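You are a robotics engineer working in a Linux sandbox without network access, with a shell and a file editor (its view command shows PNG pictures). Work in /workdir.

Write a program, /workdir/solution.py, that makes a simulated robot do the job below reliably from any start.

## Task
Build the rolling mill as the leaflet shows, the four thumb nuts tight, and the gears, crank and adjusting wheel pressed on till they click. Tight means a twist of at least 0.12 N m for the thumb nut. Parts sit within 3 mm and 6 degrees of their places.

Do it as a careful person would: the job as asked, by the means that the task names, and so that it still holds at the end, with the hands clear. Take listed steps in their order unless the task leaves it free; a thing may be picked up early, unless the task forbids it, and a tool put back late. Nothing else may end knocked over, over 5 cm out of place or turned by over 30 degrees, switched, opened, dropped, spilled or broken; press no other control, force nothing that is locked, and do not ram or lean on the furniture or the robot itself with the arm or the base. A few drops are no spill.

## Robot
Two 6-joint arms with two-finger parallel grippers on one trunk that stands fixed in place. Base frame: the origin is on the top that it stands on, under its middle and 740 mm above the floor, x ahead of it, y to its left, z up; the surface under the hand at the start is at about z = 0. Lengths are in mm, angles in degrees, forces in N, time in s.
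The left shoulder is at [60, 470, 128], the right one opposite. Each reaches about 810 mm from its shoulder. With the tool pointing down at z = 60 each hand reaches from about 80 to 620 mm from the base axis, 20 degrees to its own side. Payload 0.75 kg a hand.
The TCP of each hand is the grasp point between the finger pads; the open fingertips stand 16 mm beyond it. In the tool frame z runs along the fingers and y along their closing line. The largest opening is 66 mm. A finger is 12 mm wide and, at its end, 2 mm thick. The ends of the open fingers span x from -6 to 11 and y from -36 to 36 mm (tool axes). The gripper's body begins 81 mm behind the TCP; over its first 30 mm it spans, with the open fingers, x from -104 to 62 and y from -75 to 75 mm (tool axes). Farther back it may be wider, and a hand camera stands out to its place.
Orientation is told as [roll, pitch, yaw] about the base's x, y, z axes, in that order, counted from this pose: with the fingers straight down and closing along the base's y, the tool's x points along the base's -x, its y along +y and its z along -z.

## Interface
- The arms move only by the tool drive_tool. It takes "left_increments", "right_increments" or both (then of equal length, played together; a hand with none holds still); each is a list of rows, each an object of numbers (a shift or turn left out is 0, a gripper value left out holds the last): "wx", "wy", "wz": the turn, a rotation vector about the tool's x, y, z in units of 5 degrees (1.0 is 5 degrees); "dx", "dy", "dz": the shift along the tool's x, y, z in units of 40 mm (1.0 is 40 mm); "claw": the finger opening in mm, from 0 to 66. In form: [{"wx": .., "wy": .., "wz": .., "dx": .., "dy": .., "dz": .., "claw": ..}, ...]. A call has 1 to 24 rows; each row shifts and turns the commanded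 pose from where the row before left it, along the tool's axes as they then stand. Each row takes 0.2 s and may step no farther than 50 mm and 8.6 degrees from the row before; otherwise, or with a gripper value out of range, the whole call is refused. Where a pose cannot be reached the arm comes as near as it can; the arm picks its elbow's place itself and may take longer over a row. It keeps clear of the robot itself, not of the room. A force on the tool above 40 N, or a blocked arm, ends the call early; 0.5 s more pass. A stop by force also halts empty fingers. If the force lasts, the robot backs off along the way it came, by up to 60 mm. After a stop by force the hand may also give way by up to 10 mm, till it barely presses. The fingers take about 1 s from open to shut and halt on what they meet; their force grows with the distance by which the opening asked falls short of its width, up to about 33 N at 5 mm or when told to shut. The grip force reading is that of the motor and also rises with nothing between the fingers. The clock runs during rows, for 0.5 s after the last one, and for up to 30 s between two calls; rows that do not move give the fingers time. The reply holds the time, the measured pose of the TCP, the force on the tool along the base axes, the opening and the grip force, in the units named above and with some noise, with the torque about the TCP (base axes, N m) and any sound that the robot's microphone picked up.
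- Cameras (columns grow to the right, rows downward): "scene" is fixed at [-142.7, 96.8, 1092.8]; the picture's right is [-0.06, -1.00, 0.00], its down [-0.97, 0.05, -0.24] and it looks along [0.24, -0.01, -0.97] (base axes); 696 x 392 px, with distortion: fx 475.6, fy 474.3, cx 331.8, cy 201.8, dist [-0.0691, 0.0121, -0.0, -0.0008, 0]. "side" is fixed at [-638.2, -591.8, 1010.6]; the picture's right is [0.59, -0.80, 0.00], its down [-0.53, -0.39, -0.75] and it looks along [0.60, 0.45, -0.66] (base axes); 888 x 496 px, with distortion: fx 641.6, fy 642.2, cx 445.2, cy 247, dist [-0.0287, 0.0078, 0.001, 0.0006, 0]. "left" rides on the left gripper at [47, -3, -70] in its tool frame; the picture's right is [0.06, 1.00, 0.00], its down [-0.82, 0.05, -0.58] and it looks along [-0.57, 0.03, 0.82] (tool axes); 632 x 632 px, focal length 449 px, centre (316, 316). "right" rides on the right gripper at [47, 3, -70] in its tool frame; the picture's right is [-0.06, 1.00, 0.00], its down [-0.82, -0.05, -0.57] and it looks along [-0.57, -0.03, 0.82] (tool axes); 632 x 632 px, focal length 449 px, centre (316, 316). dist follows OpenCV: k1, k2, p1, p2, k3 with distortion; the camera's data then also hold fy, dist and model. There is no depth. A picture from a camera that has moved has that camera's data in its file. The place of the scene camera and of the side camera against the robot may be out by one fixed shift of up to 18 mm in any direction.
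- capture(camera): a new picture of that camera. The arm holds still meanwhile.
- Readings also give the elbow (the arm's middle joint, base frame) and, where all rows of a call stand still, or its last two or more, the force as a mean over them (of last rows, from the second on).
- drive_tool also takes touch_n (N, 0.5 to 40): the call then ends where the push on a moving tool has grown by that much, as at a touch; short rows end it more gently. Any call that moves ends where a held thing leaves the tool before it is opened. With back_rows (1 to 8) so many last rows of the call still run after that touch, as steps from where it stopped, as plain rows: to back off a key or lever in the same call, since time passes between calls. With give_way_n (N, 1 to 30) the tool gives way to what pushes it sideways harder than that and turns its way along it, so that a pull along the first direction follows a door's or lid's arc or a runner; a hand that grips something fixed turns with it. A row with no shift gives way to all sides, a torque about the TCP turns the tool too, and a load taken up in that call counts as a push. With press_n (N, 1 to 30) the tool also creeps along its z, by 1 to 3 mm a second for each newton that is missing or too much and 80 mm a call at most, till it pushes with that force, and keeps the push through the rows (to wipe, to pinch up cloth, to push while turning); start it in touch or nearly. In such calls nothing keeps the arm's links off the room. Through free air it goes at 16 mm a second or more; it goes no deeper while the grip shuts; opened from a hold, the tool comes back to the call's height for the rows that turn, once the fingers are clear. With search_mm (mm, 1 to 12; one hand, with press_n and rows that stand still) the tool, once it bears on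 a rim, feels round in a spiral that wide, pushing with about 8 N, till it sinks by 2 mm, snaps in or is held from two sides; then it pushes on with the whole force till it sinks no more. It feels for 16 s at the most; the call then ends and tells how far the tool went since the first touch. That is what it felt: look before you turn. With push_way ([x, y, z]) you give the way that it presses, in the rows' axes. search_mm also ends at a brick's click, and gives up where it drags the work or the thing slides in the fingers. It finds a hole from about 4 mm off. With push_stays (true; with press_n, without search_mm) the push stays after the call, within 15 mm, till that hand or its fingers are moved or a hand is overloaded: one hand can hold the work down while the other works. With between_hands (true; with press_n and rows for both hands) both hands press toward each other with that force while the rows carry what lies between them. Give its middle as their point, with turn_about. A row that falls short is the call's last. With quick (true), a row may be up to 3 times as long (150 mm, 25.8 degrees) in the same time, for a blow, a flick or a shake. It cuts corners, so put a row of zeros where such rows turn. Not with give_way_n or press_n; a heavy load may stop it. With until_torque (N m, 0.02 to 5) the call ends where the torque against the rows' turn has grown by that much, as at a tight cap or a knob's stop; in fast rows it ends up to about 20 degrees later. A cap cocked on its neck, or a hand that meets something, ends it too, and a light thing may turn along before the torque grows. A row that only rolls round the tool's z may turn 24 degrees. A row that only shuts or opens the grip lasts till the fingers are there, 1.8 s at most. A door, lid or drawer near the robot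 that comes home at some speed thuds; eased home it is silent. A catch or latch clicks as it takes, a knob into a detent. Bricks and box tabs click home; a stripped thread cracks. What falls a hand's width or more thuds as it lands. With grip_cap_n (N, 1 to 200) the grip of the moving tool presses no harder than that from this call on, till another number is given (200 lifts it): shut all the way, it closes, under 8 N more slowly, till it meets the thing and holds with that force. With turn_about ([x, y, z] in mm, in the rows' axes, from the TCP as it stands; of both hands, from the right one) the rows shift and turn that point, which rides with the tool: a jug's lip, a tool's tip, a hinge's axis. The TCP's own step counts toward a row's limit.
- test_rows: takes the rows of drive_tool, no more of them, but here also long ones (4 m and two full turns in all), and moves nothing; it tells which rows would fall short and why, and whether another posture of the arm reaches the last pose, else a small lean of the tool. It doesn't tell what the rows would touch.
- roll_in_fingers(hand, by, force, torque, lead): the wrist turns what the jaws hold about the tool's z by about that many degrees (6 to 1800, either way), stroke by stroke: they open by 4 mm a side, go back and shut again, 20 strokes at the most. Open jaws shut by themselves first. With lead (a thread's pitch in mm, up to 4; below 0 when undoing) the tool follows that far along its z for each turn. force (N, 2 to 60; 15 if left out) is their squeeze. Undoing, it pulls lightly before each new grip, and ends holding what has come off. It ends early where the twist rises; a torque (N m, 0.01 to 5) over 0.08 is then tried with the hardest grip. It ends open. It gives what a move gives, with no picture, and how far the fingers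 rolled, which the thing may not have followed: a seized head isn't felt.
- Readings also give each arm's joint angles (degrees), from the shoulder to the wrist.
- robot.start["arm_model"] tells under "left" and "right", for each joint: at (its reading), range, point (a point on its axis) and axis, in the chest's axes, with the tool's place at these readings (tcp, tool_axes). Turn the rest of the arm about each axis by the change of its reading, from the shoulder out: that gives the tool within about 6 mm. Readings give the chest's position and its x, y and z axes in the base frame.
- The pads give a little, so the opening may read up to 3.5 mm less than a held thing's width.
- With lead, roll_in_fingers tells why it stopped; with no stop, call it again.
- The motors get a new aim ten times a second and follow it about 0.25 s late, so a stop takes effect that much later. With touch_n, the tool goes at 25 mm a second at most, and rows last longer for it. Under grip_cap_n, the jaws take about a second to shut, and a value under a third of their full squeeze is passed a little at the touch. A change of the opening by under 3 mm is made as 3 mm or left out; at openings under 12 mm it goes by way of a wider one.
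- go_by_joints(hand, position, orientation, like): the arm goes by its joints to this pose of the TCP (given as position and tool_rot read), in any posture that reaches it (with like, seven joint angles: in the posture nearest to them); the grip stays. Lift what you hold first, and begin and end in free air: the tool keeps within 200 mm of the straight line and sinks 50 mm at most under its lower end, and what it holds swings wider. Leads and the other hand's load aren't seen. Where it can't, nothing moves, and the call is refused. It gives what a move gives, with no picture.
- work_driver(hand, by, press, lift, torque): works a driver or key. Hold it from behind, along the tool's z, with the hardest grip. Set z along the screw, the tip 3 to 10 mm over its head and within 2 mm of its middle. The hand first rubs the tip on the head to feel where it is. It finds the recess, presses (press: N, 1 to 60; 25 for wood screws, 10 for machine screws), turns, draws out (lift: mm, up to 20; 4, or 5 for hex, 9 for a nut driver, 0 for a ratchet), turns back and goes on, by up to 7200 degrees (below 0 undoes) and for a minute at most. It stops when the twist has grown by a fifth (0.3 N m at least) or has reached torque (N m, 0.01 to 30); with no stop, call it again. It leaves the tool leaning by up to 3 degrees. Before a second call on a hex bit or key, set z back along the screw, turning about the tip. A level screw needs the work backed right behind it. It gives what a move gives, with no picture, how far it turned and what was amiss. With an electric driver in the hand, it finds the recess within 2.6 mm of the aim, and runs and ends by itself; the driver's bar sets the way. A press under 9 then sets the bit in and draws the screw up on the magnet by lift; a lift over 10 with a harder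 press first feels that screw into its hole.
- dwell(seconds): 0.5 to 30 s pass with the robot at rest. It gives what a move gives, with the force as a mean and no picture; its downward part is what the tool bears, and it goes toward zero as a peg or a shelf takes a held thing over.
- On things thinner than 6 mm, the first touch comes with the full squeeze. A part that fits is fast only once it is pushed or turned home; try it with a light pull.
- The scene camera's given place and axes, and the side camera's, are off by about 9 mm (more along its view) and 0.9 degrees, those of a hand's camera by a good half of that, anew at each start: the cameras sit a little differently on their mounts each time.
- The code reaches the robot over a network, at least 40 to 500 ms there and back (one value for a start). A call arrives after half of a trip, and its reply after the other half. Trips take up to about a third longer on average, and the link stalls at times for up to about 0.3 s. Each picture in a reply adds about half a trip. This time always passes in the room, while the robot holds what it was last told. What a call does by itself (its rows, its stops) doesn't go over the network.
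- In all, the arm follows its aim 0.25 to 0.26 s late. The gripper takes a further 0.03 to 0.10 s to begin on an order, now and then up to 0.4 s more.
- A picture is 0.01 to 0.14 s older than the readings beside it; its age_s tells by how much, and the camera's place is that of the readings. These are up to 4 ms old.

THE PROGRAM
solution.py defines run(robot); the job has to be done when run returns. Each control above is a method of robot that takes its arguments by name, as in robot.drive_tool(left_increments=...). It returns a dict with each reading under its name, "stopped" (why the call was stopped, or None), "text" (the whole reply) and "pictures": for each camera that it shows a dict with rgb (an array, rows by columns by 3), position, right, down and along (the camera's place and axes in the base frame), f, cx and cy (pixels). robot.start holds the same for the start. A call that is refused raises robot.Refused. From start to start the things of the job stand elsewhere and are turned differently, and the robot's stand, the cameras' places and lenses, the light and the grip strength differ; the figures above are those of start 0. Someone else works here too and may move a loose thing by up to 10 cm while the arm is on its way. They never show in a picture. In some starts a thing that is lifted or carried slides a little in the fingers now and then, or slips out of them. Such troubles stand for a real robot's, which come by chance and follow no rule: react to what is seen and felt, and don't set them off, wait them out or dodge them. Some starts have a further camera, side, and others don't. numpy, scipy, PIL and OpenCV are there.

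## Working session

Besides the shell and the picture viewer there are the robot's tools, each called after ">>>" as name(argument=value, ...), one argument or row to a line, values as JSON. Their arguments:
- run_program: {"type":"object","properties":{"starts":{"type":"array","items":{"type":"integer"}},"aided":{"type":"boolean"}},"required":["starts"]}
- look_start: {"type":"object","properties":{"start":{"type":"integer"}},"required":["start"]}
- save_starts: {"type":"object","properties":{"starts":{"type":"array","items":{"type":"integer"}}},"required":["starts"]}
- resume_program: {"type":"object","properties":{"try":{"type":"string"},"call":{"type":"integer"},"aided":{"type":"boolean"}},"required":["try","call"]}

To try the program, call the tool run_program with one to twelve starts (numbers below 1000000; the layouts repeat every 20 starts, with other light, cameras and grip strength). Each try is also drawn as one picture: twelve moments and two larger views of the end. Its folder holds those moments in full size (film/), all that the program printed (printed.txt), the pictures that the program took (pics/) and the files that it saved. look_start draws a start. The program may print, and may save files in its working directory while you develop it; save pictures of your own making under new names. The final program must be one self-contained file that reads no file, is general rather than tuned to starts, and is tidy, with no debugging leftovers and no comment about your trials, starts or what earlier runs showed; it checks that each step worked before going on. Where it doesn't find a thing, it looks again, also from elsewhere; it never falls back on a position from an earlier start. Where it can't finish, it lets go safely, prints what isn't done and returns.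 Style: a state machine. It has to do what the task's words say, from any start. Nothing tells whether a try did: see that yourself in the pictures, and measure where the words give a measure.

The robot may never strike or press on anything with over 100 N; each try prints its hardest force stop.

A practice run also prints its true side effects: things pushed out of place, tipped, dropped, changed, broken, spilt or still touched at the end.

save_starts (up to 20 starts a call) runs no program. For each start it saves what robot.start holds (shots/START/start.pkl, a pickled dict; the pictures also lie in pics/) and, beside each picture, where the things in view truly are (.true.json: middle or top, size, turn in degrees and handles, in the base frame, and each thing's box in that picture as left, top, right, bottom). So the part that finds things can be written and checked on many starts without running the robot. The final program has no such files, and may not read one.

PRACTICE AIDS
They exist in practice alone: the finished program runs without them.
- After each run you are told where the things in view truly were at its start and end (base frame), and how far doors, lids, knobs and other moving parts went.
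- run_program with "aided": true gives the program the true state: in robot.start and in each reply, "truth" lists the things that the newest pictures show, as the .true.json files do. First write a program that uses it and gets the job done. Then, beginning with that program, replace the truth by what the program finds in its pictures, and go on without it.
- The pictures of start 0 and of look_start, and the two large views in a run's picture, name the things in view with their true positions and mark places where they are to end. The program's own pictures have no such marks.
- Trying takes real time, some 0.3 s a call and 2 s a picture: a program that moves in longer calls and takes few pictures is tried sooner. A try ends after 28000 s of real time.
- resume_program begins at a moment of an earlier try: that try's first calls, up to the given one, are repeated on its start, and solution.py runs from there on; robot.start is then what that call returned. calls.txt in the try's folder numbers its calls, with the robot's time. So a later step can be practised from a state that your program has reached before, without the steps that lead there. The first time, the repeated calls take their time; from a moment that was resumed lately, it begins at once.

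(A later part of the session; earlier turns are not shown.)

```bash
cd /workdir; cat src/55_joints.py src/60_hand.py
```

```text
# ---------------------------------------------------------------- the arms' kinematics
# A posture is the six angles waist, shoulder, elbow, forearm roll, wrist pitch and wrist roll.

UPPER_ARM = np.array([59.55, 0, 300.0])
FOREARM, HAND_LENGTH = 300.0, 199.7
JOINT_RANGE = np.array([[-175, -104, 2, -175, -105, -175], [175, 70, 178, 175, 126, 175]])
STIFFNESS = np.array([0.75, 2.4, 2.4, 0.2, 0.65, 0.2])  # N m a degree
DOWNWARD = turn(Y, 180)


class Joints(Node):
    """An arm's joints: their readings, and the offsets by which the true angles differ from them."""

    def __init__(self, belief, sign):
        super().__init__(belief, None, np.zeros(6), spread(*[2.5] * 6))
        self.sign = sign
        self.shoulder = np.array([60, -470 * sign, 128.0])
        self.axes = [sign * Z, Y, Y, sign * X, Y, sign * X]
        self.read = np.zeros(6)

    def chain(self, angles):
        """The pose of each joint's link, and last the tool's."""
        links = [shift(*self.shoulder), np.eye(4), shift(*UPPER_ARM) @ turn(Y, -90), shift(FOREARM), np.eye(4), np.eye(4)]
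        poses = [np.eye(4)]
        for link, axis, angle in zip(links, self.axes, angles):
            poses.append(poses[-1] @ link @ turn(axis, angle))
        return poses[1:] + [poses[-1] @ shift(HAND_LENGTH) @ turn(Y, 90)]

    def place(self, angles):
        return self.chain(angles)[-1]

    def solve(self, pose, wrist_up):
        """The angles that put the tool at a pose, with the wrist bent down or up; None beyond reach."""
        wrist = apply(pose, -HAND_LENGTH * Z) - self.shoulder
        out, span, upper = np.hypot(*wrist[:2]), np.linalg.norm(wrist), np.linalg.norm(UPPER_ARM)
        cosine = (upper ** 2 + span ** 2 - FOREARM ** 2) / (2 * upper * span)
        if abs(cosine) > 1:
            return None
        lean = np.arctan2(out, wrist[2]) - np.arccos(cosine)
        waist, shoulder, slope = np.degrees([
            np.arctan2(wrist[1], wrist[0]), lean - np.arctan2(UPPER_ARM[0], UPPER_ARM[2]),
            np.arctan2(upper * np.cos(lean) - wrist[2], out - upper * np.sin(lean))])
        rest = turn(Y, -slope) @ turn(Z, -waist) @ pose @ turn(Y, -90)
        bend = -1 if wrist_up else 1
        roll, pitch, spin = np.degrees([
            np.arctan2(bend * rest[1, 0], -bend * rest[2, 0]), bend * np.arccos(np.clip(rest[0, 0], -1, 1)),
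            np.arctan2(bend * rest[0, 1], bend * rest[0, 2])])
        return np.array([self.sign * waist, shoulder, slope - shoulder + 90, self.sign * roll, pitch, self.sign * spin])

    def nearest(self, pose, like):
        """Of the angles that put the tool at a pose, those nearest to `like`; None beyond reach."""
        both = [self.solve(pose, wrist_up) for wrist_up in (False, True)]
        return None if both[0] is None else min(both, key=lambda angles: np.abs(angles - like).sum())

    def screws(self, angles):
        """The twist in the base frame that one degree of each joint gives the tool."""
        return np.column_stack([carried(link) @ np.r_[0, 0, 0, axis] for link, axis in zip(self.chain(angles), self.axes)])

    def yielding(self, angles, force, behind=0.0):
        """By how much the joints give way to a force that acts so far behind the TCP."""
        point = apply(self.place(angles), -behind * Z)
        return np.r_[np.degrees(force), np.cross(point, force)] @ self.screws(angles) / 1000 / STIFFNESS

    @property
    def pose(self):
        return self.place(self.read + self.local)

    def own_rates(self):
        return self.screws(self.read + self.local)

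    def nudge(self, twist):
        self.local = self.local + twist


# ---------------------------------------------------------------- one arm with its gripper and camera

LENS = shift(47, 0, -70) @ turn(Y, -35.1) @ turn(Z, 90)
LENS_SKEW = 3.43
MOUNT_DOUBT = spread(4, 4, 7, 0.5, 0.5, 0.5)
SLACK_DOUBT = spread(0.5, 0.5, 0.5, 0.12, 0.12, 0.12)
FINGERTIP, PAD = 17.0, 3.0
# A finger's corners: far side at the root, both ends of the tip, and the outer edge that faces the camera.
FINGER = np.array([(-23.6, 6.2, -44), (-1.1, -0.1, 17.6), (7.6, -0.1, 17.6), (8.7, 1.9, 17.6), (15, 15.8, -14)])
BODY = np.array([(x, y, -98, 20) for x in (-18, 8) for y in range(-58, 59, 29)]
                + [(0, 0, -135, 40), (0, 0, -170, 38), (0, 0, -205, 45), (-55, 0, -118, 26), (-88, 0, -118, 30),
                   (49, 0, -72, 14)])
HAND_WEIGHT = 4.6
HELD_UP = 12.0
LEAST_PLAY = np.array([0.23, 0.12, 0.1, 0.08, 0.1, 0.25])


class Setback(Exception):
    """A step did not go as planned."""


def finger_corners(width):
    return [(FINGER + [0, width / 2, 0]) * [1, side, 1] for side in (-1, 1)]


class Hand:
    """Moves an arm so that its true pose, not just its command, gets where it is wanted."""

    def __init__(self, robot, side, belief):
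        self.robot, self.side = robot, side
        sign = 1 if side == "right" else -1
        self.joints = Joints(belief, sign)
        self.tool = Node(belief, self.joints, np.eye(4), SLACK_DOUBT)
        self.camera = Node(belief, self.tool, turn(Z, sign * LENS_SKEW) @ LENS, MOUNT_DOUBT)
        self.held = None
        self.heard = ""
        self.mounted = False
        self.note(robot.start)
        self.last_look = self.joints.read
        # A joint is commanded beyond where it is wanted: by its sag, by the `slack` of its friction, by a learned `lead`.
        self.slack, self.lead = np.zeros(6), np.zeros(6)
        self.rest()

    def note(self, reply):
        """Takes in the readings of a reply."""
        angles = np.delete(reply[self.side + "_joint angles"], 2)
        pose = shift(*reply[self.side + "_position"])
        pose[:3, :3] = Rotation.from_euler("xyz", reply[self.side + "_tool_rot"], degrees=True).as_matrix()
        self.joints.read = self.refined(angles, pose @ DOWNWARD)
        self.width = reply[self.side + "_grip_width"]
        self.felt = np.array(reply[self.side + "_wrist_force"])
        self.twist = -np.array(reply[self.side + "_wrist_torque"]) @ (pose @ DOWNWARD)[:3, 2]
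        self.listen(reply)
        return reply

    def listen(self, reply):
        self.heard += "".join(line for line in reply["text"].splitlines() if "heard" in line)

    @property
    def clicked(self):
        return "snap" in self.heard or "click" in self.heard

    def refined(self, angles, pose):
        """Joint readings, made as fine as the reading of the tool's pose."""
        now = self.joints.place(angles)
        scale = np.array([1, 1, 1, 2, 2, 2])
        rates = scale[:, None] * (carried(inverse(now)) @ self.joints.screws(angles))
        return angles + np.linalg.solve(rates.T @ rates + 0.02 * np.eye(6), rates.T @ (scale * to_twist(inverse(now) @ pose)))

    def posture(self, pose, like=None):
        """The readings at which the tool truly has a pose; None where it can't get there."""
        target = pose @ inverse(self.tool.local)
        angles = self.joints.solve(target, False)
        if angles is None:
            return None
        if like is not None:
            angles = self.joints.nearest(target, like)
        elif abs(angles[3]) > 90:
            angles = self.joints.solve(target, True)
        angles = angles - self.joints.local
        free = np.all((angles > JOINT_RANGE[0] + 3) & (angles < JOINT_RANGE[1] - 3)) and angles[2] > 22
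        return angles if free else None

    def pose_at(self, posture):
        return self.joints.place(posture + self.joints.local) @ self.tool.local

    def hull(self, width=None):
        """Balls (middle and radius, in the tool's axes) that cover the hand and what it holds."""
        points = []
        for corners in finger_corners(self.width if width is None else width):
            points += [np.linspace(corners[a], corners[b], 6) for a, b in ((1, 0), (3, 4))]
        if self.held is not None:
            edges = self.held.kind.shape.table[:, :3]
            points.append(apply(self.held.local, edges[::len(edges) // 40]))
        points = np.vstack(points)
        return np.vstack([BODY, np.column_stack([points, np.ones(len(points))])])

    def sag(self, posture):
        weight = 0 if self.held is None else self.held.kind.weight
        return self.joints.yielding(posture, -HAND_WEIGHT * Z, 100) + self.joints.yielding(posture, -weight * Z - self.force)

    def play(self, posture):
        """How far each joint's command may stray before the joint follows it."""
        return LEAST_PLAY + 0.6 * np.abs(self.joints.yielding(posture, -HAND_WEIGHT * Z, 100))

    def rest(self):
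        """Where the command is no longer known, takes it to be the one that holds the arm as it stands."""
        self.wanted, self.force, self.adrift = self.joints.read, np.zeros(3), True
        self.aim = self.joints.place(self.wanted - self.sag(self.wanted) + self.slack + self.lead)

    def resume(self):
        """Lifts the arm a little by an order that is not relative, so that its command is known again."""
        angles = self.posture(raised(self.tool.pose, 8), self.joints.read)
        if angles is None:
            angles = self.joints.read
        slack = np.clip(angles - self.joints.read, -self.play(angles), self.play(angles))
        command = angles - self.sag(angles) + slack
        aim = self.joints.place(command)
        orientation = Rotation.from_matrix((aim @ DOWNWARD)[:3, :3]).as_euler("xyz", degrees=True)
        with contextlib.suppress(self.robot.Refused):
            self.note(self.robot.go_by_joints(hand=self.side, position=aim[:3, 3].tolist(),
                                              orientation=orientation.tolist(), like=np.insert(command, 2, 0).tolist()))
            self.aim, self.wanted, self.slack, self.lead, self.adrift = aim, angles, slack, np.zeros(6), False
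            self.catch_up()

    def send(self, rows, **options):
        """Plays rows, and tells why they were cut short, if they were."""
        for first in range(0, len(rows), 24):
            reply = self.note(self.robot.drive_tool(**{self.side + "_increments": rows[first:first + 24]}, **options))
            if reply["stopped"] or "out of reach" in reply["text"]:
                self.rest()
                return reply["stopped"] or "out of reach"
        return None

    def drive(self, rows):
        stop = self.send(rows)
        if stop:
            raise Setback(f"the {self.side} arm was stopped: {stop}")

    def nudge(self, way):
        """Shifts the command along the tool's axes."""
        count = int(np.linalg.norm(way) / 8) + 1
        self.drive([dict(zip(("dx", "dy", "dz"), (way / count / 40).tolist()))] * count)
        self.rest()

    @property
    def rolled(self):
        return self.joints.sign * self.joints.read[5]

    def roll(self, claw, angle, pace, **options):
        """Sets the grip, then rolls the hand round what is between its pads, so many degrees a row."""
        count = int(abs(angle - self.rolled) / pace) + 1
        rows = [{"claw": float(claw)}] + [{"wz": float(angle - self.rolled) / count / 5}] * count
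        stop = self.send(rows, turn_about=[PAD, 0, 0], **options)
        self.rest()
        return stop

    def rows_to(self, posture):
        """The rows that command the arm on to a posture."""
        self.wanted = posture
        aim = self.joints.place(posture - self.sag(posture) + self.slack + self.lead)
        gap, angle = apart(self.aim, aim)
        count = int(max(gap / 49, angle / 8.4)) + 1
        rows = []
        for pose in [between(self.aim, aim, (k + 1) / count) for k in range(count)]:
            twist = to_twist(inverse(self.aim) @ pose) / [40, 40, 40, 5, 5, 5]
            rows.append(dict(zip(("dx", "dy", "dz", "wx", "wy", "wz"), twist.tolist())))
            self.aim = pose
        return rows

    def steer(self, postures, claw=None, learn=1.0):
        """Plays a path, and learns a share of how far the joints trail at its end."""
        rows = []
        for posture in postures:
            play = self.play(posture)
            self.slack = np.clip(self.slack + 2 * (posture - self.wanted), -play, play)
            rows += self.rows_to(posture)
        if claw is not None:
            rows[0]["claw"] = float(claw)
        self.drive(rows + [{}])
        self.catch_up(learn)

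    def catch_up(self, share=1.0):
        trail = share * (self.wanted - self.joints.read)
        self.lead, self.wanted = np.clip(self.lead + trail, -4, 4), self.wanted - trail

    def glide(self, goal, step=15, claw=None, learn=1.0):
        """Goes straight to a pose."""
        start = self.pose_at(self.wanted)
        gap, angle = apart(start, goal)
        count = int(max(gap / step, angle / 6)) + 1
        postures = [self.wanted]
        for k in range(count):
            postures.append(self.posture(between(start, goal, (k + 1) / count), postures[-1]))
            if postures[-1] is None:
                raise Setback(f"a pose is out of the {self.side} arm's reach")
        self.steer(postures[1:], claw, learn)

    def creep(self, goals):
        """Steps through poses in free air.  The joints stick at rest, so only a steady advance homes in on a line."""
        for goal in goals:
            self.glide(goal, learn=0.6)

    def feed(self, goal, way):
        """Goes to a pose along a direction, in touch with a guide, till it is there or held up."""
        left = (goal - self.pose_at(self.wanted))[:3, 3] @ way
        for step in itertools.chain((2.5, 2.5, 5), itertools.repeat(12)):
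            left -= np.clip(left - 1, 2.5, step)
            self.glide(shift(*-left * way) @ goal, step=4, learn=0)
            if -self.felt @ way > HELD_UP or (goal - self.tool.pose)[:3, 3] @ way < 1 or left < -9:
                return

    def bear(self, force):
        """Stays where it has got to, and presses there with a force."""
        self.wanted, before = self.joints.read, self.force
        rows = []
        for self.force in np.linspace(before, force, 4)[1:]:
            rows += self.rows_to(self.wanted)
        self.drive(rows + [{}, {}])

    def grip(self, width):
        self.drive([{"claw": float(width)}, {}])

    def photo(self):
        """A picture of this hand's camera, and the joint readings that go with it."""
        reply = self.robot.capture(camera=self.side)
        self.listen(reply)
        picture = reply["pictures"][self.side]
        pose = shift(*picture["position"])
        pose[:3, :3] = Rotation.from_matrix(np.column_stack([picture[way] for way in ("right", "down", "along")])).as_matrix()
        self.joints.read = self.refined(self.joints.read, pose @ inverse(turn(Z, self.joints.sign * LENS_SKEW) @ LENS))
        return picture, self.joints.read

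    def view(self, picture, read):
        """A picture as a view from where the camera is believed to have been, with the fingers masked."""
        kept = np.exp(-np.abs(read - self.last_look).sum() / 80)
        self.joints.read = self.last_look = read
        self.tool.local = from_twist(kept * to_twist(self.tool.local))
        self.tool.fade(kept, (1 - kept ** 2) * SLACK_DOUBT)
        view = View(picture, self.camera.pose)
        for corners, side in zip(finger_corners(self.width), (-1, 1)):
            outline = view.project(apply(self.tool.pose, np.vstack([corners, corners[-1] + [0, side * 80, 0]])))
            below = [[outline[-1, 0], 1500], outline[0] + 3 * (outline[0] - outline[1])]
            polygon = np.vstack([outline, below]).astype(np.int32)
            cv2.fillPoly(view.blind, [polygon], 1)
            cv2.polylines(view.blind, [polygon], True, 1, 9)
        return view

    def find_mount(self, picture):
        """Learns from the outline of the open fingers how the camera sits on the gripper."""
        fingers = Shape(2.0)
        for corners in finger_corners(self.width):
            for a, b in ((0, 1), (1, 2), (3, 4)):
                fingers.line(corners[a], corners[b])
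        view = View(picture, self.camera.pose)
        _, known, noise = self.tool.belief.relation(self.camera, self.tool)
        fit = view.locate(fingers, self.tool.pose, known + noise)
        self.mounted = fit.score > 0.6
        if self.mounted:
            self.tool.belief.learn(self.camera, self.tool, fit)
```

```bash
cd /workdir; cat src/70_bench.py src/50_belief.py
```

```text
# ---------------------------------------------------------------- the bench: looking and getting about

RESTING_DOUBT = spread(4, 4, 0.4, 0.15, 0.15, 6)
STRAY_DOUBT = spread(4, 4, 3, 1.5, 1.5, 6)
PUSHED_DOUBT = spread(7, 7, 0, 0, 0, 7)
MARGIN = 14.0
ELBOW_ROOM = 552.0
DETOURS = (0, 35), (0, 80), (0, 140), (50, 20), (60, 90), (130, 60), (130, 140)
WORK_AREA = (-100, -440), (440, 440)
LOOKOUTS = [np.array([x, y, 10.0]) for x in (90, 260) for y in (-330, -150, 150, 330)]
STOCK = {BEARING: 2, SPACER: 2, PRESSURE: 2, YOKE: 1, CRANK: 1, NUT: 4, WHEEL: 1, GEAR: 2, GROOVED: 1, PLAIN: 1}
TRAYS = {"left": (BEARING, SPACER, PRESSURE, YOKE), "right": (CRANK, NUT, WHEEL, GEAR, GROOVED, PLAIN)}
USUAL_HEADINGS = range(-114, -65, 6)


def fixtures():
    """The robot's mast and arm bases, and the room that is left to the leaflet behind the work."""
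    mast, bases, leaflet = Shape(), Shape(), Shape()
    mast.rods += [(2, np.array([5.0, 0, 0]), 55, 55), (2, np.array([0.0, 0, 55]), 70, 42)]
    mast.rods += [(2, np.array([-0.25 * (z - 125), 0, z]), 50, 34) for z in range(125, 500, 50)]
    for y in (-470, 470):
        bases.rods += [(2, np.array([60.0, y, 0]), 25, 100), (2, np.array([60.0, y, 25]), 140, 60)]
    for z in range(0, 250, 25):
        leaflet.solid((330 + 0.42 * z, -230, z), (480, 300, z + 25))
    return mast, bases, leaflet


def viewpoint(target, distance, bearing, tilt=0.0):
    """The tool's pose from which the camera sees `target` just beyond the fingertips, looking toward `bearing`."""
    sight = apply(LENS, distance * unit(np.array([0, -0.2, 1])))
    return shift(*target) @ turn(Z, bearing) @ turn(Y, -tilt) @ DOWNWARD @ shift(*-sight)


class Bench:
    """The things on the bench, and the two hands that look at them and move among them."""

    def __init__(self, robot):
        self.belief = Belief()
        self.hands = {side: Hand(robot, side, self.belief) for side in ("left", "right")}
        self.fixtures = fixtures()
        self.frame, self.frame_moved = None, False
        self.things, self.last_lost = [], None

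    def view(self, hand, shot=None):
        return hand.view(*(shot or hand.photo()))

    def stage(self, view, hand, but=None):
        """Tells a view where its camera is now believed to be, and what stands in the way."""
        view.pose = hand.camera.pose
        view.standing = [(thing.kind.shape, thing.pose) for thing in self.things if thing is not but]

    def sight(self, view, hand, thing, stray=None):
        """Finds a thing near where it is expected and learns from it; None if the view doesn't show that place.

        With the doubt `stray`, it is also sought where it may have got to by a push or a slip.
        """
        self.stage(view, hand, thing)
        _, known, noise = self.belief.relation(hand.camera, thing)
        doubt = known + noise + spread(0.3, 0.3, 0.3, 0.1, 0.1, 0.1)
        fit = view.locate(thing.kind.shape, thing.pose, doubt)
        if fit.seen < 100:
            return None
        if stray is not None:
            other = view.locate(thing.kind.shape, thing.pose, doubt + stray)
            if other.score > max(fit.score + 0.08, thing.kind.least - 0.1) and other.seen > 100:
                thing.fade(1.0, stray)
                fit = other
        found = bool(fit.score > thing.kind.least - (0.25 if thing is hand.held else 0.12))
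        if found:
            self.belief.learn(hand.camera, thing, fit)
        return found

    def sight_mill(self, view, hand):
        """Learns from the frame and from what is built into it."""
        found = [self.sight(view, hand, self.frame, 0.3 * PUSHED_DOUBT)]
        found += [self.sight(view, hand, thing) for thing in self.things if thing.built_in]
        self.frame_moved = found.count(False) > found.count(True)
        if self.frame_moved:
            raise Setback("the mill is not where it was")

    def inspect(self, hand, thing, stray):
        """Whether a thing on the mill is found, from where the hand is or else from another side."""
        target = thing.pose[:3, 3]
        for swing in (None, 0, 50, -50):
            shot = hand.photo() if swing is None else self.look_from(hand, target, 210, self.bearing(hand, target) + swing, 10)
            if shot is not None:
                view = self.view(hand, shot)
                self.sight(view, hand, self.frame)
                if self.sight(view, hand, thing, stray):
                    return True
        return False

    def discover(self, view, hand, kinds, level, headings, doubt):
        """Admits the parts that a view shows and that are still missing, each as the kind that fits it best."""
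        self.stage(view, hand)
        found = []
        for kind in filter(self.missing, kinds):
            angles = [angle for angle in headings if angle < min(headings) + max(kind.period, 1)]
            for pose in view.search(kind, *WORK_AREA, level, angles, 3 + 2 * STOCK[kind]):
                rates = carried(inverse(pose)) @ self.belief.rates(hand.camera)
                fit = view.locate(kind.shape, pose, doubt + rates @ self.belief.doubt @ rates.T)
                if fit.seen > 120 and view.bears_out(kind, fit):
                    found.append((kind, fit))
        taken = [(thing.kind.shape, thing.pose) for thing in self.things]
        for kind, fit in sorted(found, key=lambda entry: -entry[1].score * entry[1].seen ** 0.1):
            core = apply(fit.pose, kind.shape.core)
            if all(shape.distance(apply(inverse(pose), core)).min() > 0 for shape, pose in taken):
                taken.append((kind.shape, fit.pose))
                if self.missing(kind):
                    self.things.append(Thing(self.belief, kind))
                    self.place(hand, self.things[-1], fit, level, doubt)

    def place(self, hand, thing, fit, level, doubt):
        """Takes a thing to rest on a level, where a fit has it."""
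        pose = shift(*fit.pose[:2, 3], level + thing.kind.rest) @ turn(Z, heading(fit.pose))
        thing.attach(None, pose, doubt + spread(30, 30, 0, 0, 0, 0))
        self.belief.learn(hand.camera, thing, fit)

    def forget(self, thing):
        if thing in self.things:
            self.things.remove(thing)
            self.last_lost = np.r_[thing.pose[:2, 3], 10]

    def loose(self, kind):
        return [thing for thing in self.things if thing.kind is kind and not thing.built_in]

    def missing(self, kind):
        return STOCK[kind] - sum(thing.kind is kind for thing in self.things)

    def clearances(self, hand, postures, hull, but=None):
        """For each posture, how far a hull stays from each obstacle."""
        chains = [hand.joints.chain(posture + hand.joints.local) for posture in postures]
        points, radii = np.array([apply(chain[-1], hull[:, :3]) for chain in chains]), hull[:, 3]
        columns = [[ELBOW_ROOM - chain[2][1, 3] for chain in chains], np.min(points[..., 2] - radii, axis=1) - TRAY_FLOOR]
        obstacles = [(shape, np.eye(4)) for shape in self.fixtures]
        obstacles += [(thing.kind.shape, thing.pose) for thing in self.things if thing not in (hand.held, but)]
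        for shape, pose in obstacles:
            columns.append(np.min(shape.distance(apply(inverse(pose), points)) - radii, axis=1))
        return np.column_stack(columns)

    def crowding(self, hand, pose, hull=None, but=None):
        """How badly a pose falls short of keeping clear of everything; infinite if it can't be reached."""
        posture = hand.posture(pose)
        if posture is None:
            return np.inf
        gaps = self.clearances(hand, [posture], hand.hull() if hull is None else hull, but)
        return np.sum(np.maximum(MARGIN - gaps, 0) ** 2)

    def roomiest(self, hand, poses):
        """The first of some poses that keeps clear, else the least crowded."""
        return min(poses, key=lambda pose: self.crowding(hand, pose))

    def route(self, hand, goal):
        """Postures from here to a pose, along the shortest of many detours that keeps clear."""
        first, last, hull = hand.wanted, hand.posture(goal), hand.hull()
        if last is None:
            raise Setback(f"a pose is out of the {hand.side} arm's reach")
        needed = np.minimum(self.clearances(hand, [first, last], hull).min(axis=0) - 1, MARGIN)
        stops = [first]
        for share, (ahead, up) in itertools.product((0, 0.15, 0.35, 0.6, 0.85, 1), DETOURS):
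            posture = first + share * (last - first)
            stops.append(hand.posture(shift(ahead, 0, up) @ hand.pose_at(posture), posture))
        stops = [posture for posture in stops if posture is not None] + [last]
        poses, end = [hand.pose_at(posture) for posture in stops], len(stops) - 1

        @functools.cache
        def leg(a, b):
            gap, angle = apart(poses[a], poses[b])
            count = int(max(gap / 24, angle / 7, np.abs(stops[b] - stops[a]).max() / 7)) + 1
            path = list(np.linspace(stops[a], stops[b], count + 1)[1:])
            return np.maximum(needed - self.clearances(hand, path, hull).min(axis=0), 0).sum(), path

        ways = [list(zip((0, *via), (*via, end))) for count in range(3) for via in itertools.combinations(range(1, end), count)]
        ways.sort(key=lambda way: sum(np.linalg.norm((poses[a] - poses[b])[:3, 3]) + 10 for a, b in way))
        way = next((way for way in ways if all(leg(a, b)[0] == 0 for a, b in way)), None)
        way = way or min(ways, key=lambda way: sum(leg(a, b)[0] for a, b in way))
        return [posture for a, b in way for posture in leg(a, b)[1]]

    def travel(self, hand, goal, claw=None):
        if hand.adrift:
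            hand.resume()
        hand.steer(self.route(hand, goal), claw)

    def bearing(self, hand, target):
        return np.degrees(np.arctan2(*(target - hand.joints.shoulder)[1::-1]))

    def park(self, hand):
        self.travel(hand, shift(310, -400 * hand.joints.sign, 230) @ DOWNWARD)

    def look_from(self, hand, target, distance, bearing, tilt=0.0):
        """A picture of a place from a given side; None where the hand can't go."""
        pose = viewpoint(target, distance, bearing, tilt)
        if self.crowding(hand, pose) > 0:
            return None
        self.travel(hand, pose)
        return hand.photo()

    def find_frame(self, view, hand):
        """Finds the frame in a view of an arm whose errors are still unknown."""
        self.stage(view, hand, self.frame)
        fits = []
        for pose in view.search(PLINTH, (30, -140), (330, 170), 0, range(-180, 0, 6), 6):
            rates = carried(inverse(pose)) @ self.belief.rates(hand.camera)
            doubt = RESTING_DOUBT + rates @ self.belief.doubt @ rates.T
            rough = view.fit(PLINTH.shape, pose, doubt, blurs=(10, 8, 6, 5, 4, 3, 2, 2))
            fits.append(view.fit(FRAME.shape, pose, doubt, rough.pose, blurs=(6, 5, 4, 3, 2, 1.5, 1, 1, 0.8)))
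        best = max(fits, key=lambda fit: fit.score, default=None)
        if best is None or best.score < 0.5 or best.seen < 600:
            return False
        if self.frame is None:
            self.frame, self.frame_moved = Thing(self.belief, FRAME), True
            self.things.append(self.frame)
        if self.frame_moved:
            self.place(hand, self.frame, best, 0, spread(0, 0, 0.3, 0.1, 0.1, 20))
        else:
            self.belief.learn(hand.camera, self.frame, best)
        self.frame_moved = False
        return True

    def calibrate(self, hand):
        """Looks at the frame from several sides, which tells its place and the arm's errors."""
        target, sightings = np.array([165.0, 25, 50]), 0
        for distance, swing, tilt in ((310, 0, 0), (280, 0, 25), (250, -35, -10), (250, 35, -10), (230, -75, 0),
                                      (230, 75, 0), (200, 0, 12)):
            shot = self.look_from(hand, target, distance, self.bearing(hand, target) + swing, tilt)
            if shot is None:
                continue
            if not hand.mounted and hand.held is None:
                hand.find_mount(shot[0])
            view = self.view(hand, shot)
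            if (sightings and self.sight(view, hand, self.frame)) or self.find_frame(view, hand):
                target, sightings = apply(self.frame.pose, 65 * Z), sightings + 1
        if sightings < 3:
            raise Setback(f"the {hand.side} camera does not find the frame")

    def take_stock(self, hand):
        """Looks over a hand's tray till its parts are all found."""
        side = -hand.joints.sign
        for x, bearing in ((100, 0), (190, 0), (200, -35 * side), (90, -60 * side)):
            shot = self.look_from(hand, np.array([x, 235 * side, 15]), 270, bearing, -22)
            if shot is None:
                continue
            view = self.view(hand, shot)
            for thing in self.things:
                self.sight(view, hand, thing)
            self.discover(view, hand, TRAYS[hand.side], TRAY_FLOOR, USUAL_HEADINGS, RESTING_DOUBT)
            if not any(map(self.missing, TRAYS[hand.side])):
                break

    def lookouts(self):
        """Places to look for missing parts, beginning where the last one went missing."""
        if self.last_lost is None:
            return LOOKOUTS
        return sorted(LOOKOUTS + [self.last_lost], key=lambda spot: np.linalg.norm(spot - self.last_lost))

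    def look_for_strays(self, hand, spot, attempt):
        """Looks for missing parts round a spot, however they are turned, from a side that changes with each attempt."""
        swings = np.roll([0, 40, -40, 80, -80], 1 - max(attempt, 1))
        for swing, distance in itertools.product(swings, (270, 330)):
            shot = self.look_from(hand, spot, distance, self.bearing(hand, spot) + swing, -22)
            if shot is not None:
                view = self.view(hand, shot)
                for thing in self.things:
                    self.sight(view, hand, thing)
                self.discover(view, hand, STOCK, TRAY_FLOOR / 2, range(-180, 180, 6), STRAY_DOUBT)
                return
# ---------------------------------------------------------------- what is believed

PICTURE_DOUBT = spread(0.15, 0.15, 0.25, 0.05, 0.05, 0.05)


class Belief:
    """A Kalman filter over a tree of poses: joints, tools, cameras, the frame and its parts."""

    def __init__(self):
        self.nodes = []
        self.doubt = np.zeros((0, 0))

    def enlist(self, node):
        self.nodes.append(node)
        self.doubt = np.pad(self.doubt, (0, 6))
        return slice(len(self.doubt) - 6, len(self.doubt))

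    def rates(self, node):
        """How the state's errors move a node, as a twist in the base frame."""
        rates = np.zeros((6, len(self.doubt)))
        while node is not None:
            rates[:, node.slot] = node.own_rates()
            node = node.parent
        return rates

    def relation(self, camera, node):
        """The rates of a node's pose as a camera sees it, and the doubt of that pose and of a picture of it."""
        rates = carried(inverse(node.pose)) @ (self.rates(node) - self.rates(camera))
        lens = carried(inverse(node.pose) @ camera.pose)
        return rates, rates @ self.doubt @ rates.T, lens @ PICTURE_DOUBT @ lens.T

    def learn(self, camera, node, fit):
        """Takes in what a fit tells about a node and the camera that saw it."""
        rates, known, noise = self.relation(camera, node)
        surprise = fit.pull - fit.information @ to_twist(inverse(fit.pose) @ node.pose)
        gain = self.doubt @ rates.T @ np.linalg.inv(np.eye(6) + fit.information @ (known + noise))
        change = gain @ surprise
        self.doubt = self.doubt - gain @ fit.information @ rates @ self.doubt
        self.doubt = (self.doubt + self.doubt.T) / 2
        for each in self.nodes:
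            each.nudge(change[each.slot])


class Node:
    """A pose that is known only roughly, relative to a parent (None for the base frame)."""

    def __init__(self, belief, parent, local, doubt):
        self.belief = belief
        self.slot = belief.enlist(self)
        self.attach(parent, local, doubt)

    def attach(self, parent, local, doubt):
        self.parent, self.local = parent, local
        self.fade(0.0, doubt)

    def fade(self, kept, doubt):
        """Keeps only a share of what is known about this node, and adds a doubt."""
        self.belief.doubt[self.slot] *= kept
        self.belief.doubt[:, self.slot] *= kept
        self.belief.doubt[self.slot, self.slot] += doubt

    @property
    def pose(self):
        return self.local if self.parent is None else self.parent.pose @ self.local

    def own_rates(self):
        return carried(self.pose)

    def nudge(self, twist):
        self.local = self.local @ from_twist(twist)


class Thing(Node):
    """The frame or one of its parts."""

    def __init__(self, belief, kind):
        super().__init__(belief, None, np.eye(4), np.zeros((6, 6)))
        self.kind = kind
        self.built_in = False
```

```bash
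cd /workdir; cat src/10_geometry.py src/20_shape.py src/30_parts.py
```

```text
# ---------------------------------------------------------------- geometry

X, Y, Z = np.eye(3)


def unit(v):
    return v / np.maximum(np.linalg.norm(v, axis=-1, keepdims=True), 1e-9)


def turn(axis, degrees):
    """A 4 x 4 turn about an axis through the origin."""
    pose = np.eye(4)
    pose[:3, :3] = cv2.Rodrigues(np.asarray(axis, float) * np.radians(degrees))[0]
    return pose


def shift(x=0.0, y=0.0, z=0.0):
    pose = np.eye(4)
    pose[:3, 3] = x, y, z
    return pose


def inverse(pose):
    back = np.eye(4)
    back[:3, :3] = pose[:3, :3].T
    back[:3, 3] = -pose[:3, :3].T @ pose[:3, 3]
    return back


def apply(pose, points):
    return points @ pose[:3, :3].T + pose[:3, 3]


def from_twist(twist):
    """The pose for six numbers: a shift in mm and a rotation vector in degrees."""
    return shift(*twist[:3]) @ turn(twist[3:], 1.0)


def to_twist(pose):
    return np.r_[pose[:3, 3], Rotation.from_matrix(pose[:3, :3]).as_rotvec(degrees=True)]


def apart(a, b):
    """Distance and angle between two poses."""
    twist = to_twist(inverse(a) @ b)
    return np.linalg.norm(twist[:3]), np.linalg.norm(twist[3:])


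def between(a, b, share):
    return a @ from_twist(share * to_twist(inverse(a) @ b))


def heading(pose):
    return np.degrees(np.arctan2(pose[1, 0], pose[0, 0]))


def wrapped(degrees, period=360.0):
    return (degrees + period / 2) % period - period / 2


def spread(*sigmas):
    return np.diag(np.square(np.array(sigmas, float)))


def carried(pose):
    """Takes a small twist in the axes of `pose` to the same motion in its parent's axes."""
    rot = pose[:3, :3]
    return np.block([[rot, np.radians(np.cross(pose[:3, 3], rot.T).T)], [np.zeros((3, 3)), rot]])


def raised(pose, height):
    return shift(z=height) @ pose


# ---------------------------------------------------------------- shapes

class Shape:
    """A thing as the camera finds it: points along its edges, and solids that hide what lies behind."""

    def __init__(self, spacing=1.5):
        self.spacing = spacing
        self.runs = []
        self.boxes = []
        self.rods = []

    def count(self, length):
        return max(2, int(length / self.spacing))

    def add(self, points, along, outward=(0, 0, 0), radius=0.0, side=0, weight=1.0, bright=0):
        """`bright` is 1 where the edge's left, seen from outside, is the brighter side, and -1 for its right."""
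        n = len(points)
        self.runs.append(np.column_stack([
            points, np.broadcast_to(along, (n, 3)), np.broadcast_to(outward, (n, 3)),
            np.tile([radius, side, weight, len(self.runs), bright], (n, 1))]))

    def line(self, a, b, **kind):
        a, b = np.array(a, float), np.array(b, float)
        n = self.count(np.linalg.norm(b - a))
        self.add(a + np.outer((np.arange(n) + 0.5) / n, b - a), unit(b - a), **kind)

    def loop(self, corners, **kind):
        for a, b in zip(corners, corners[1:] + corners[:1]):
            self.line(a, b, **kind)

    def ring(self, axis, centre, radius, arc=(0, 360), **kind):
        u, v = np.eye(3)[(axis + 1) % 3], np.eye(3)[(axis + 2) % 3]
        pieces = max(1, round((arc[1] - arc[0]) / 90))
        ends = np.radians(np.linspace(*arc, pieces + 1))
        for first, last in zip(ends, ends[1:]):
            n = self.count(1.3 * radius * (last - first)) + 1
            angle = (first + (last - first) * (np.arange(n) + 0.5) / n)[:, None]
            self.add(centre + radius * (np.cos(angle) * u + np.sin(angle) * v),
                     np.cos(angle) * v - np.sin(angle) * u, **kind)

    def solid(self, low, high, inset=0.3):
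        self.boxes.append((np.array(low, float) + inset, np.array(high, float) - inset))

    def box(self, low, high, rounding=0.0, foot=0.5, weight=1.0):
        """A block with its twelve edges; `foot` weighs those that it stands on."""
        self.solid(low, high, 0.3 + 0.35 * rounding)
        core = np.array([np.add(low, rounding), np.subtract(high, rounding)])
        for axis, first, second in itertools.product(range(3), (0, 1), (0, 1)):
            ends, outward = core.copy(), np.zeros(3)
            for other, end in (((axis + 1) % 3, first), ((axis + 2) % 3, second)):
                ends[:, other] = core[end, other]
                outward[other] = 2 * end - 1
            share = foot if outward[2] < 0 else 1.0
            if share:
                self.line(*ends, outward=unit(outward), radius=rounding, weight=weight * share)

    def rod(self, axis, start, length, radius, rims=(1.0, 1.0), weight=1.0):
        """A cylinder with its two flanks and, as `rims` weighs them, its two rims."""
        start = np.array(start, float)
        end = start + length * np.eye(3)[axis]
        self.rods.append((axis, start, length, radius))
        for side in (-1, 1) if weight else ():
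            self.line(start, end, radius=radius, side=side, weight=weight)
        for centre, share in zip((start, end), rims):
            if share:
                self.ring(axis, centre, radius, weight=share)

    def table(self):
        return np.vstack(self.runs)

    def core(self):
        """A few points spread through the thing's body."""
        edges = self.table[::len(self.table) // 60, :3]
        points = np.vstack([edges.mean(axis=0) + share * (edges - edges.mean(axis=0)) for share in (0.8, 0.45)])
        points = points[self.distance(points) < 0]
        return points[::len(points) // 20]

    def outline(self, eye):
        """Where the edges lie as seen from `eye`: points, directions, and which of them face it."""
        points, along, outward = self.table[:, 0:3], self.table[:, 3:6], self.table[:, 6:9]
        radius, side = self.table[:, 9:10], self.table[:, 10:11]
        sight = eye - points
        sight -= along * np.sum(sight * along, axis=1, keepdims=True)
        sine = np.minimum(radius / np.maximum(np.linalg.norm(sight, axis=1, keepdims=True), 1e-6), 1)
        sight = unit(sight)
        across = np.cross(along, sight)
        lean = np.sum(across * outward, axis=1, keepdims=True)
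        across = across * np.where(side, side, np.sign(lean)) * np.sqrt(1 - sine ** 2) + sight * sine
        grazed = (side != 0) | (np.abs(lean) > 0.707)
        facing = grazed[:, 0] | (np.sum(sight * outward, axis=1) >= 0)
        return points + radius * np.where(grazed, across, outward), along, facing

    def hides(self, points, eye):
        """Which of the points this thing's solids keep from `eye`."""
        way = eye - points + 1e-7
        first = 0.5 / np.linalg.norm(way, axis=1)
        hidden = np.zeros(len(points), bool)
        for low, high in self.boxes:
            a, b = (low - points) / way, (high - points) / way
            hidden |= np.maximum(np.minimum(a, b).max(1), first) < np.minimum(np.maximum(a, b).min(1), 1)
        for axis, start, length, radius in self.rods:
            others = [(axis + 1) % 3, (axis + 2) % 3]
            offset, flat = (points - start)[:, others], way[:, others]
            square = np.sum(flat ** 2, axis=1)
            middle = -np.sum(offset * flat, axis=1) / square
            depth = middle ** 2 - (np.sum(offset ** 2, axis=1) - (radius - 0.25) ** 2) / square
            half = np.sqrt(np.maximum(depth, 0))
            a = (start[axis] + 0.25 - points[:, axis]) / way[:, axis]
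            b = a + (length - 0.5) / way[:, axis]
            hidden |= (np.maximum.reduce([middle - half, np.minimum(a, b), first])
                       < np.minimum(np.minimum(middle + half, np.maximum(a, b)), 1))
        return hidden

    def distance(self, points):
        """How far the points lie from this thing's solids."""
        gaps = [np.maximum(low - points, points - high) for low, high in self.boxes]
        for axis, start, length, radius in self.rods:
            offset = np.roll(points - start, -axis, axis=-1)
            gaps.append(np.stack([np.abs(offset[..., 0] - length / 2) - length / 2,
                                  np.hypot(offset[..., 1], offset[..., 2]) - radius], axis=-1))
        return np.min([np.linalg.norm(np.maximum(gap, 0), axis=-1) + np.minimum(gap.max(axis=-1), 0) for gap in gaps], axis=0)


# ---------------------------------------------------------------- the mill's parts
# Upright parts have their origin under their middle, rollers in the middle of the barrel.
# The frame's x runs along the rollers to the drive side; its nameplate faces -y.

POSTS = list(itertools.product((-40, 40), (-22, 22)))
POST_TOP = 145.2
YOKE_TOP = 136.0
NUT_SEAT = 137.0
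TRAY_FLOOR = 6.0


def frame_shape(posts):
    shape = Shape(2.0)
    shape.box((-61.8, -54.8, 0), (61.8, 54.8, 10), rounding=1.3)
    shape.box((-51.3, -33.1, 6), (51.3, 33.1, 50), rounding=3.4, foot=0)
    shape.loop([(x, -33.2, z) for x, z in ((-35.2, 17.8), (35.2, 17.8), (35.2, 43.3), (-35.2, 43.3))])
    for x, y in itertools.product((-48, 48), (-44, 44)):
        shape.loop([(x + 6.26 * np.sin(a), y + 6.26 * np.cos(a), 17) for a in np.arange(6) * np.pi / 3])
        shape.rod(2, (x, y, 10), 7, 5.6, rims=(0, 0), weight=0)
    for x, y in posts:
        shape.rod(2, (x, y, 50), 82, 4, rims=(0, 0))
        shape.rod(2, (x, y, 132), POST_TOP - 132.7, 4, rims=(0, 0), weight=0.5)
        shape.ring(2, (x, y, POST_TOP), 3, weight=1.5)
    return shape


def block_shape(height, notch_below, notch_above):
    shape = Shape()
    half, end, notch = 8.9, 29.85, 7.4
    shape.solid((-9, -notch - 1, notch * notch_below), (9, notch + 1, height - notch * notch_above))
    for side in (-1, 1):
        shape.solid((-9, min(side * notch, side * 30), 0), (9, max(side * notch, side * 30), height))
        shape.ring(2, (0, side * 22, height - 1), 4.4, bright=-1, weight=1.5)
        for y in (-end, end):
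            shape.line((side * half, y, 0), (side * half, y, height))
    for z, notched, arc, weight in ((0, notch_below, (0, 180), 0.6), (height, notch_above, (180, 360), 1.0)):
        for first, last in ((-end, -notch), (notch, end)) if notched else ((-end, end),):
            shape.loop([(-half, first, z), (half, first, z), (half, last, z), (-half, last, z)], weight=weight)
        for x in (-half, half) if notched else ():
            shape.ring(0, (x, 0, z), notch, arc)
    return shape


def roller_shape(tip):
    shape = Shape()
    shape.rod(0, (-29.5, 0, 0), 59, 15.9)
    shape.rod(0, (-52, 0, 0), 22.5, 7, rims=(1, 0))
    shape.rod(0, (29.5, 0, 0), 21.5, 7, rims=(0, 1))
    shape.rod(0, (51, 0, 0), tip - 51, 5, rims=(0, 1))
    return shape


def groove_shape():
    shape = Shape()
    for x in (1.1, 7.1, 13.5, 16, 21.2, 24.5):
        shape.ring(0, (x, 0, 0), 15.9, (15, 165))
    return shape


def yoke_shape():
    shape = Shape()
    quarter = [(48.9, 29.9), (31.1, 29.9), (31.1, 14.9)]
    half = quarter + [(-x, y) for x, y in reversed(quarter)]
    corners = half + [(-x, -y) for x, y in half]
    shape.loop([(x, y, 0) for x, y in corners], weight=0.6)
    shape.loop([(x, y, 11.7) for x, y in corners])
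    for x, y in corners:
        shape.line((x, y, 0), (x, y, 11.7))
    for x, y in POSTS:
        shape.ring(2, (x, y, 10.8), 4.4, bright=-1, weight=1.5)
    shape.solid((-32, -15, 0), (32, 15, 11.7))
    shape.solid((-49, -30, 0), (-31, 30, 11.7))
    shape.solid((31, -30, 0), (49, 30, 11.7))
    shape.rod(2, (0, 0, 11.7), 8.3, 10.3, rims=(0.5, 1))
    shape.rod(2, (0, 0, 20), 11.3, 4, rims=(0, 0))
    shape.ring(2, (0, 0, 32), 3.3)
    return shape


def nut_shape():
    shape = Shape(1.0)
    shape.rod(2, (0, 0, 0), 12.8, 10.45, rims=(0.5, 0))
    shape.ring(2, (0, 0, 14), 9.45)
    shape.ring(2, (0, 0, 12.7), 4.3, bright=-1, weight=2)
    return shape


def add_hub(shape, foot):
    shape.rod(2, (0, 0, foot), 13.6 - foot, 10.3, rims=(0.5, 1))
    shape.ring(2, (0, 0, 13.5), 5.15, bright=-1, weight=2)


def gear_shape():
    shape = Shape(1.0)
    shape.rod(2, (0, 0, 0), 8, 16.6, rims=(0.3, 0.6), weight=0.5)
    add_hub(shape, 8)
    return shape


def crank_shape():
    shape = Shape()
    add_hub(shape, 0)
    shape.box((7, -6.9, 0), (54.7, 6.9, 6.6), rounding=1.0)
    shape.rod(2, (46.8, 0, 9), 40, 7.8, rims=(0, 0))
    shape.ring(2, (46.8, 0, 53.7), 5.5, weight=0.5)
    return shape


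def wheel_shape():
    shape = Shape(1.2)
    shape.rod(2, (0, 0, 0), 13, 10, rims=(0, 0), weight=0)
    shape.rod(2, (0, 0, 13), 10, 21.85, rims=(0.7, 1))
    shape.ring(2, (0, 0, 25.3), 20, weight=0.4)
    for angle in range(0, 360, 18):
        tick = apply(turn(Z, angle), np.array([(14, -0.45, 25.5), (18.3, -0.45, 25.5), (18.3, 0.45, 25.5), (14, 0.45, 25.5)]))
        shape.line(*tick[:2], bright=1)
        shape.line(*tick[2:], bright=1)
    return shape


@dataclasses.dataclass(eq=False)
class Kind:
    """A sort of part: its looks, the turn after which they repeat, its weight, how high its origin rests, and
    the score that a fit of it needs."""
    name: str
    shape: Shape
    colour: str
    period: float
    weight: float = 0.0
    rest: float = 0.0
    least: float = 0.55


GROOVES = groove_shape()
PLINTH = Kind("frame", frame_shape([]), "green", 360)
FRAME = Kind("frame", frame_shape(POSTS), "green", 360)
BEARING = Kind("bottom bearing", block_shape(20, False, True), "copper", 180, 1.4)
SPACER = Kind("spacer bearing", block_shape(33, True, True), "brass", 180, 2.2)
PRESSURE = Kind("pressure block", block_shape(21, True, False), "grey", 180, 1.4)
PLAIN = Kind("plain roller", roller_shape(81.5), "grey", 360, 4.2, rest=16, least=0.45)
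GROOVED = Kind("grooved roller", roller_shape(64.7), "grey", 360, 4.0, rest=16, least=0.45)
YOKE = Kind("yoke", yoke_shape(), "green", 180, 3.0)
NUT = Kind("thumb nut", nut_shape(), "brass", 0, 0.3)
GEAR = Kind("gear", gear_shape(), "grey", 0, 0.5)
CRANK = Kind("crank", crank_shape(), "red", 360, 0.6)
WHEEL = Kind("adjusting wheel", wheel_shape(), "black", 18, 0.4, least=0.5)

COLOURS = {
    # bounds on the hue, the saturation, and the brightness against the picture's median
    "green": ((95, 180), (0.09, 9), (0, 9)),
    "red": ((-35, 35), (0.12, 9), (0, 9)),
    "copper": ((20, 62), (0.12, 9), (0, 9)),
    "brass": ((54, 100), (0.15, 9), (0, 9)),
    "grey": ((-181, 181), (0, 0.2), (0.3, 9)),
    "black": ((-181, 181), (0, 0.3), (0, 1.2)),
}
```

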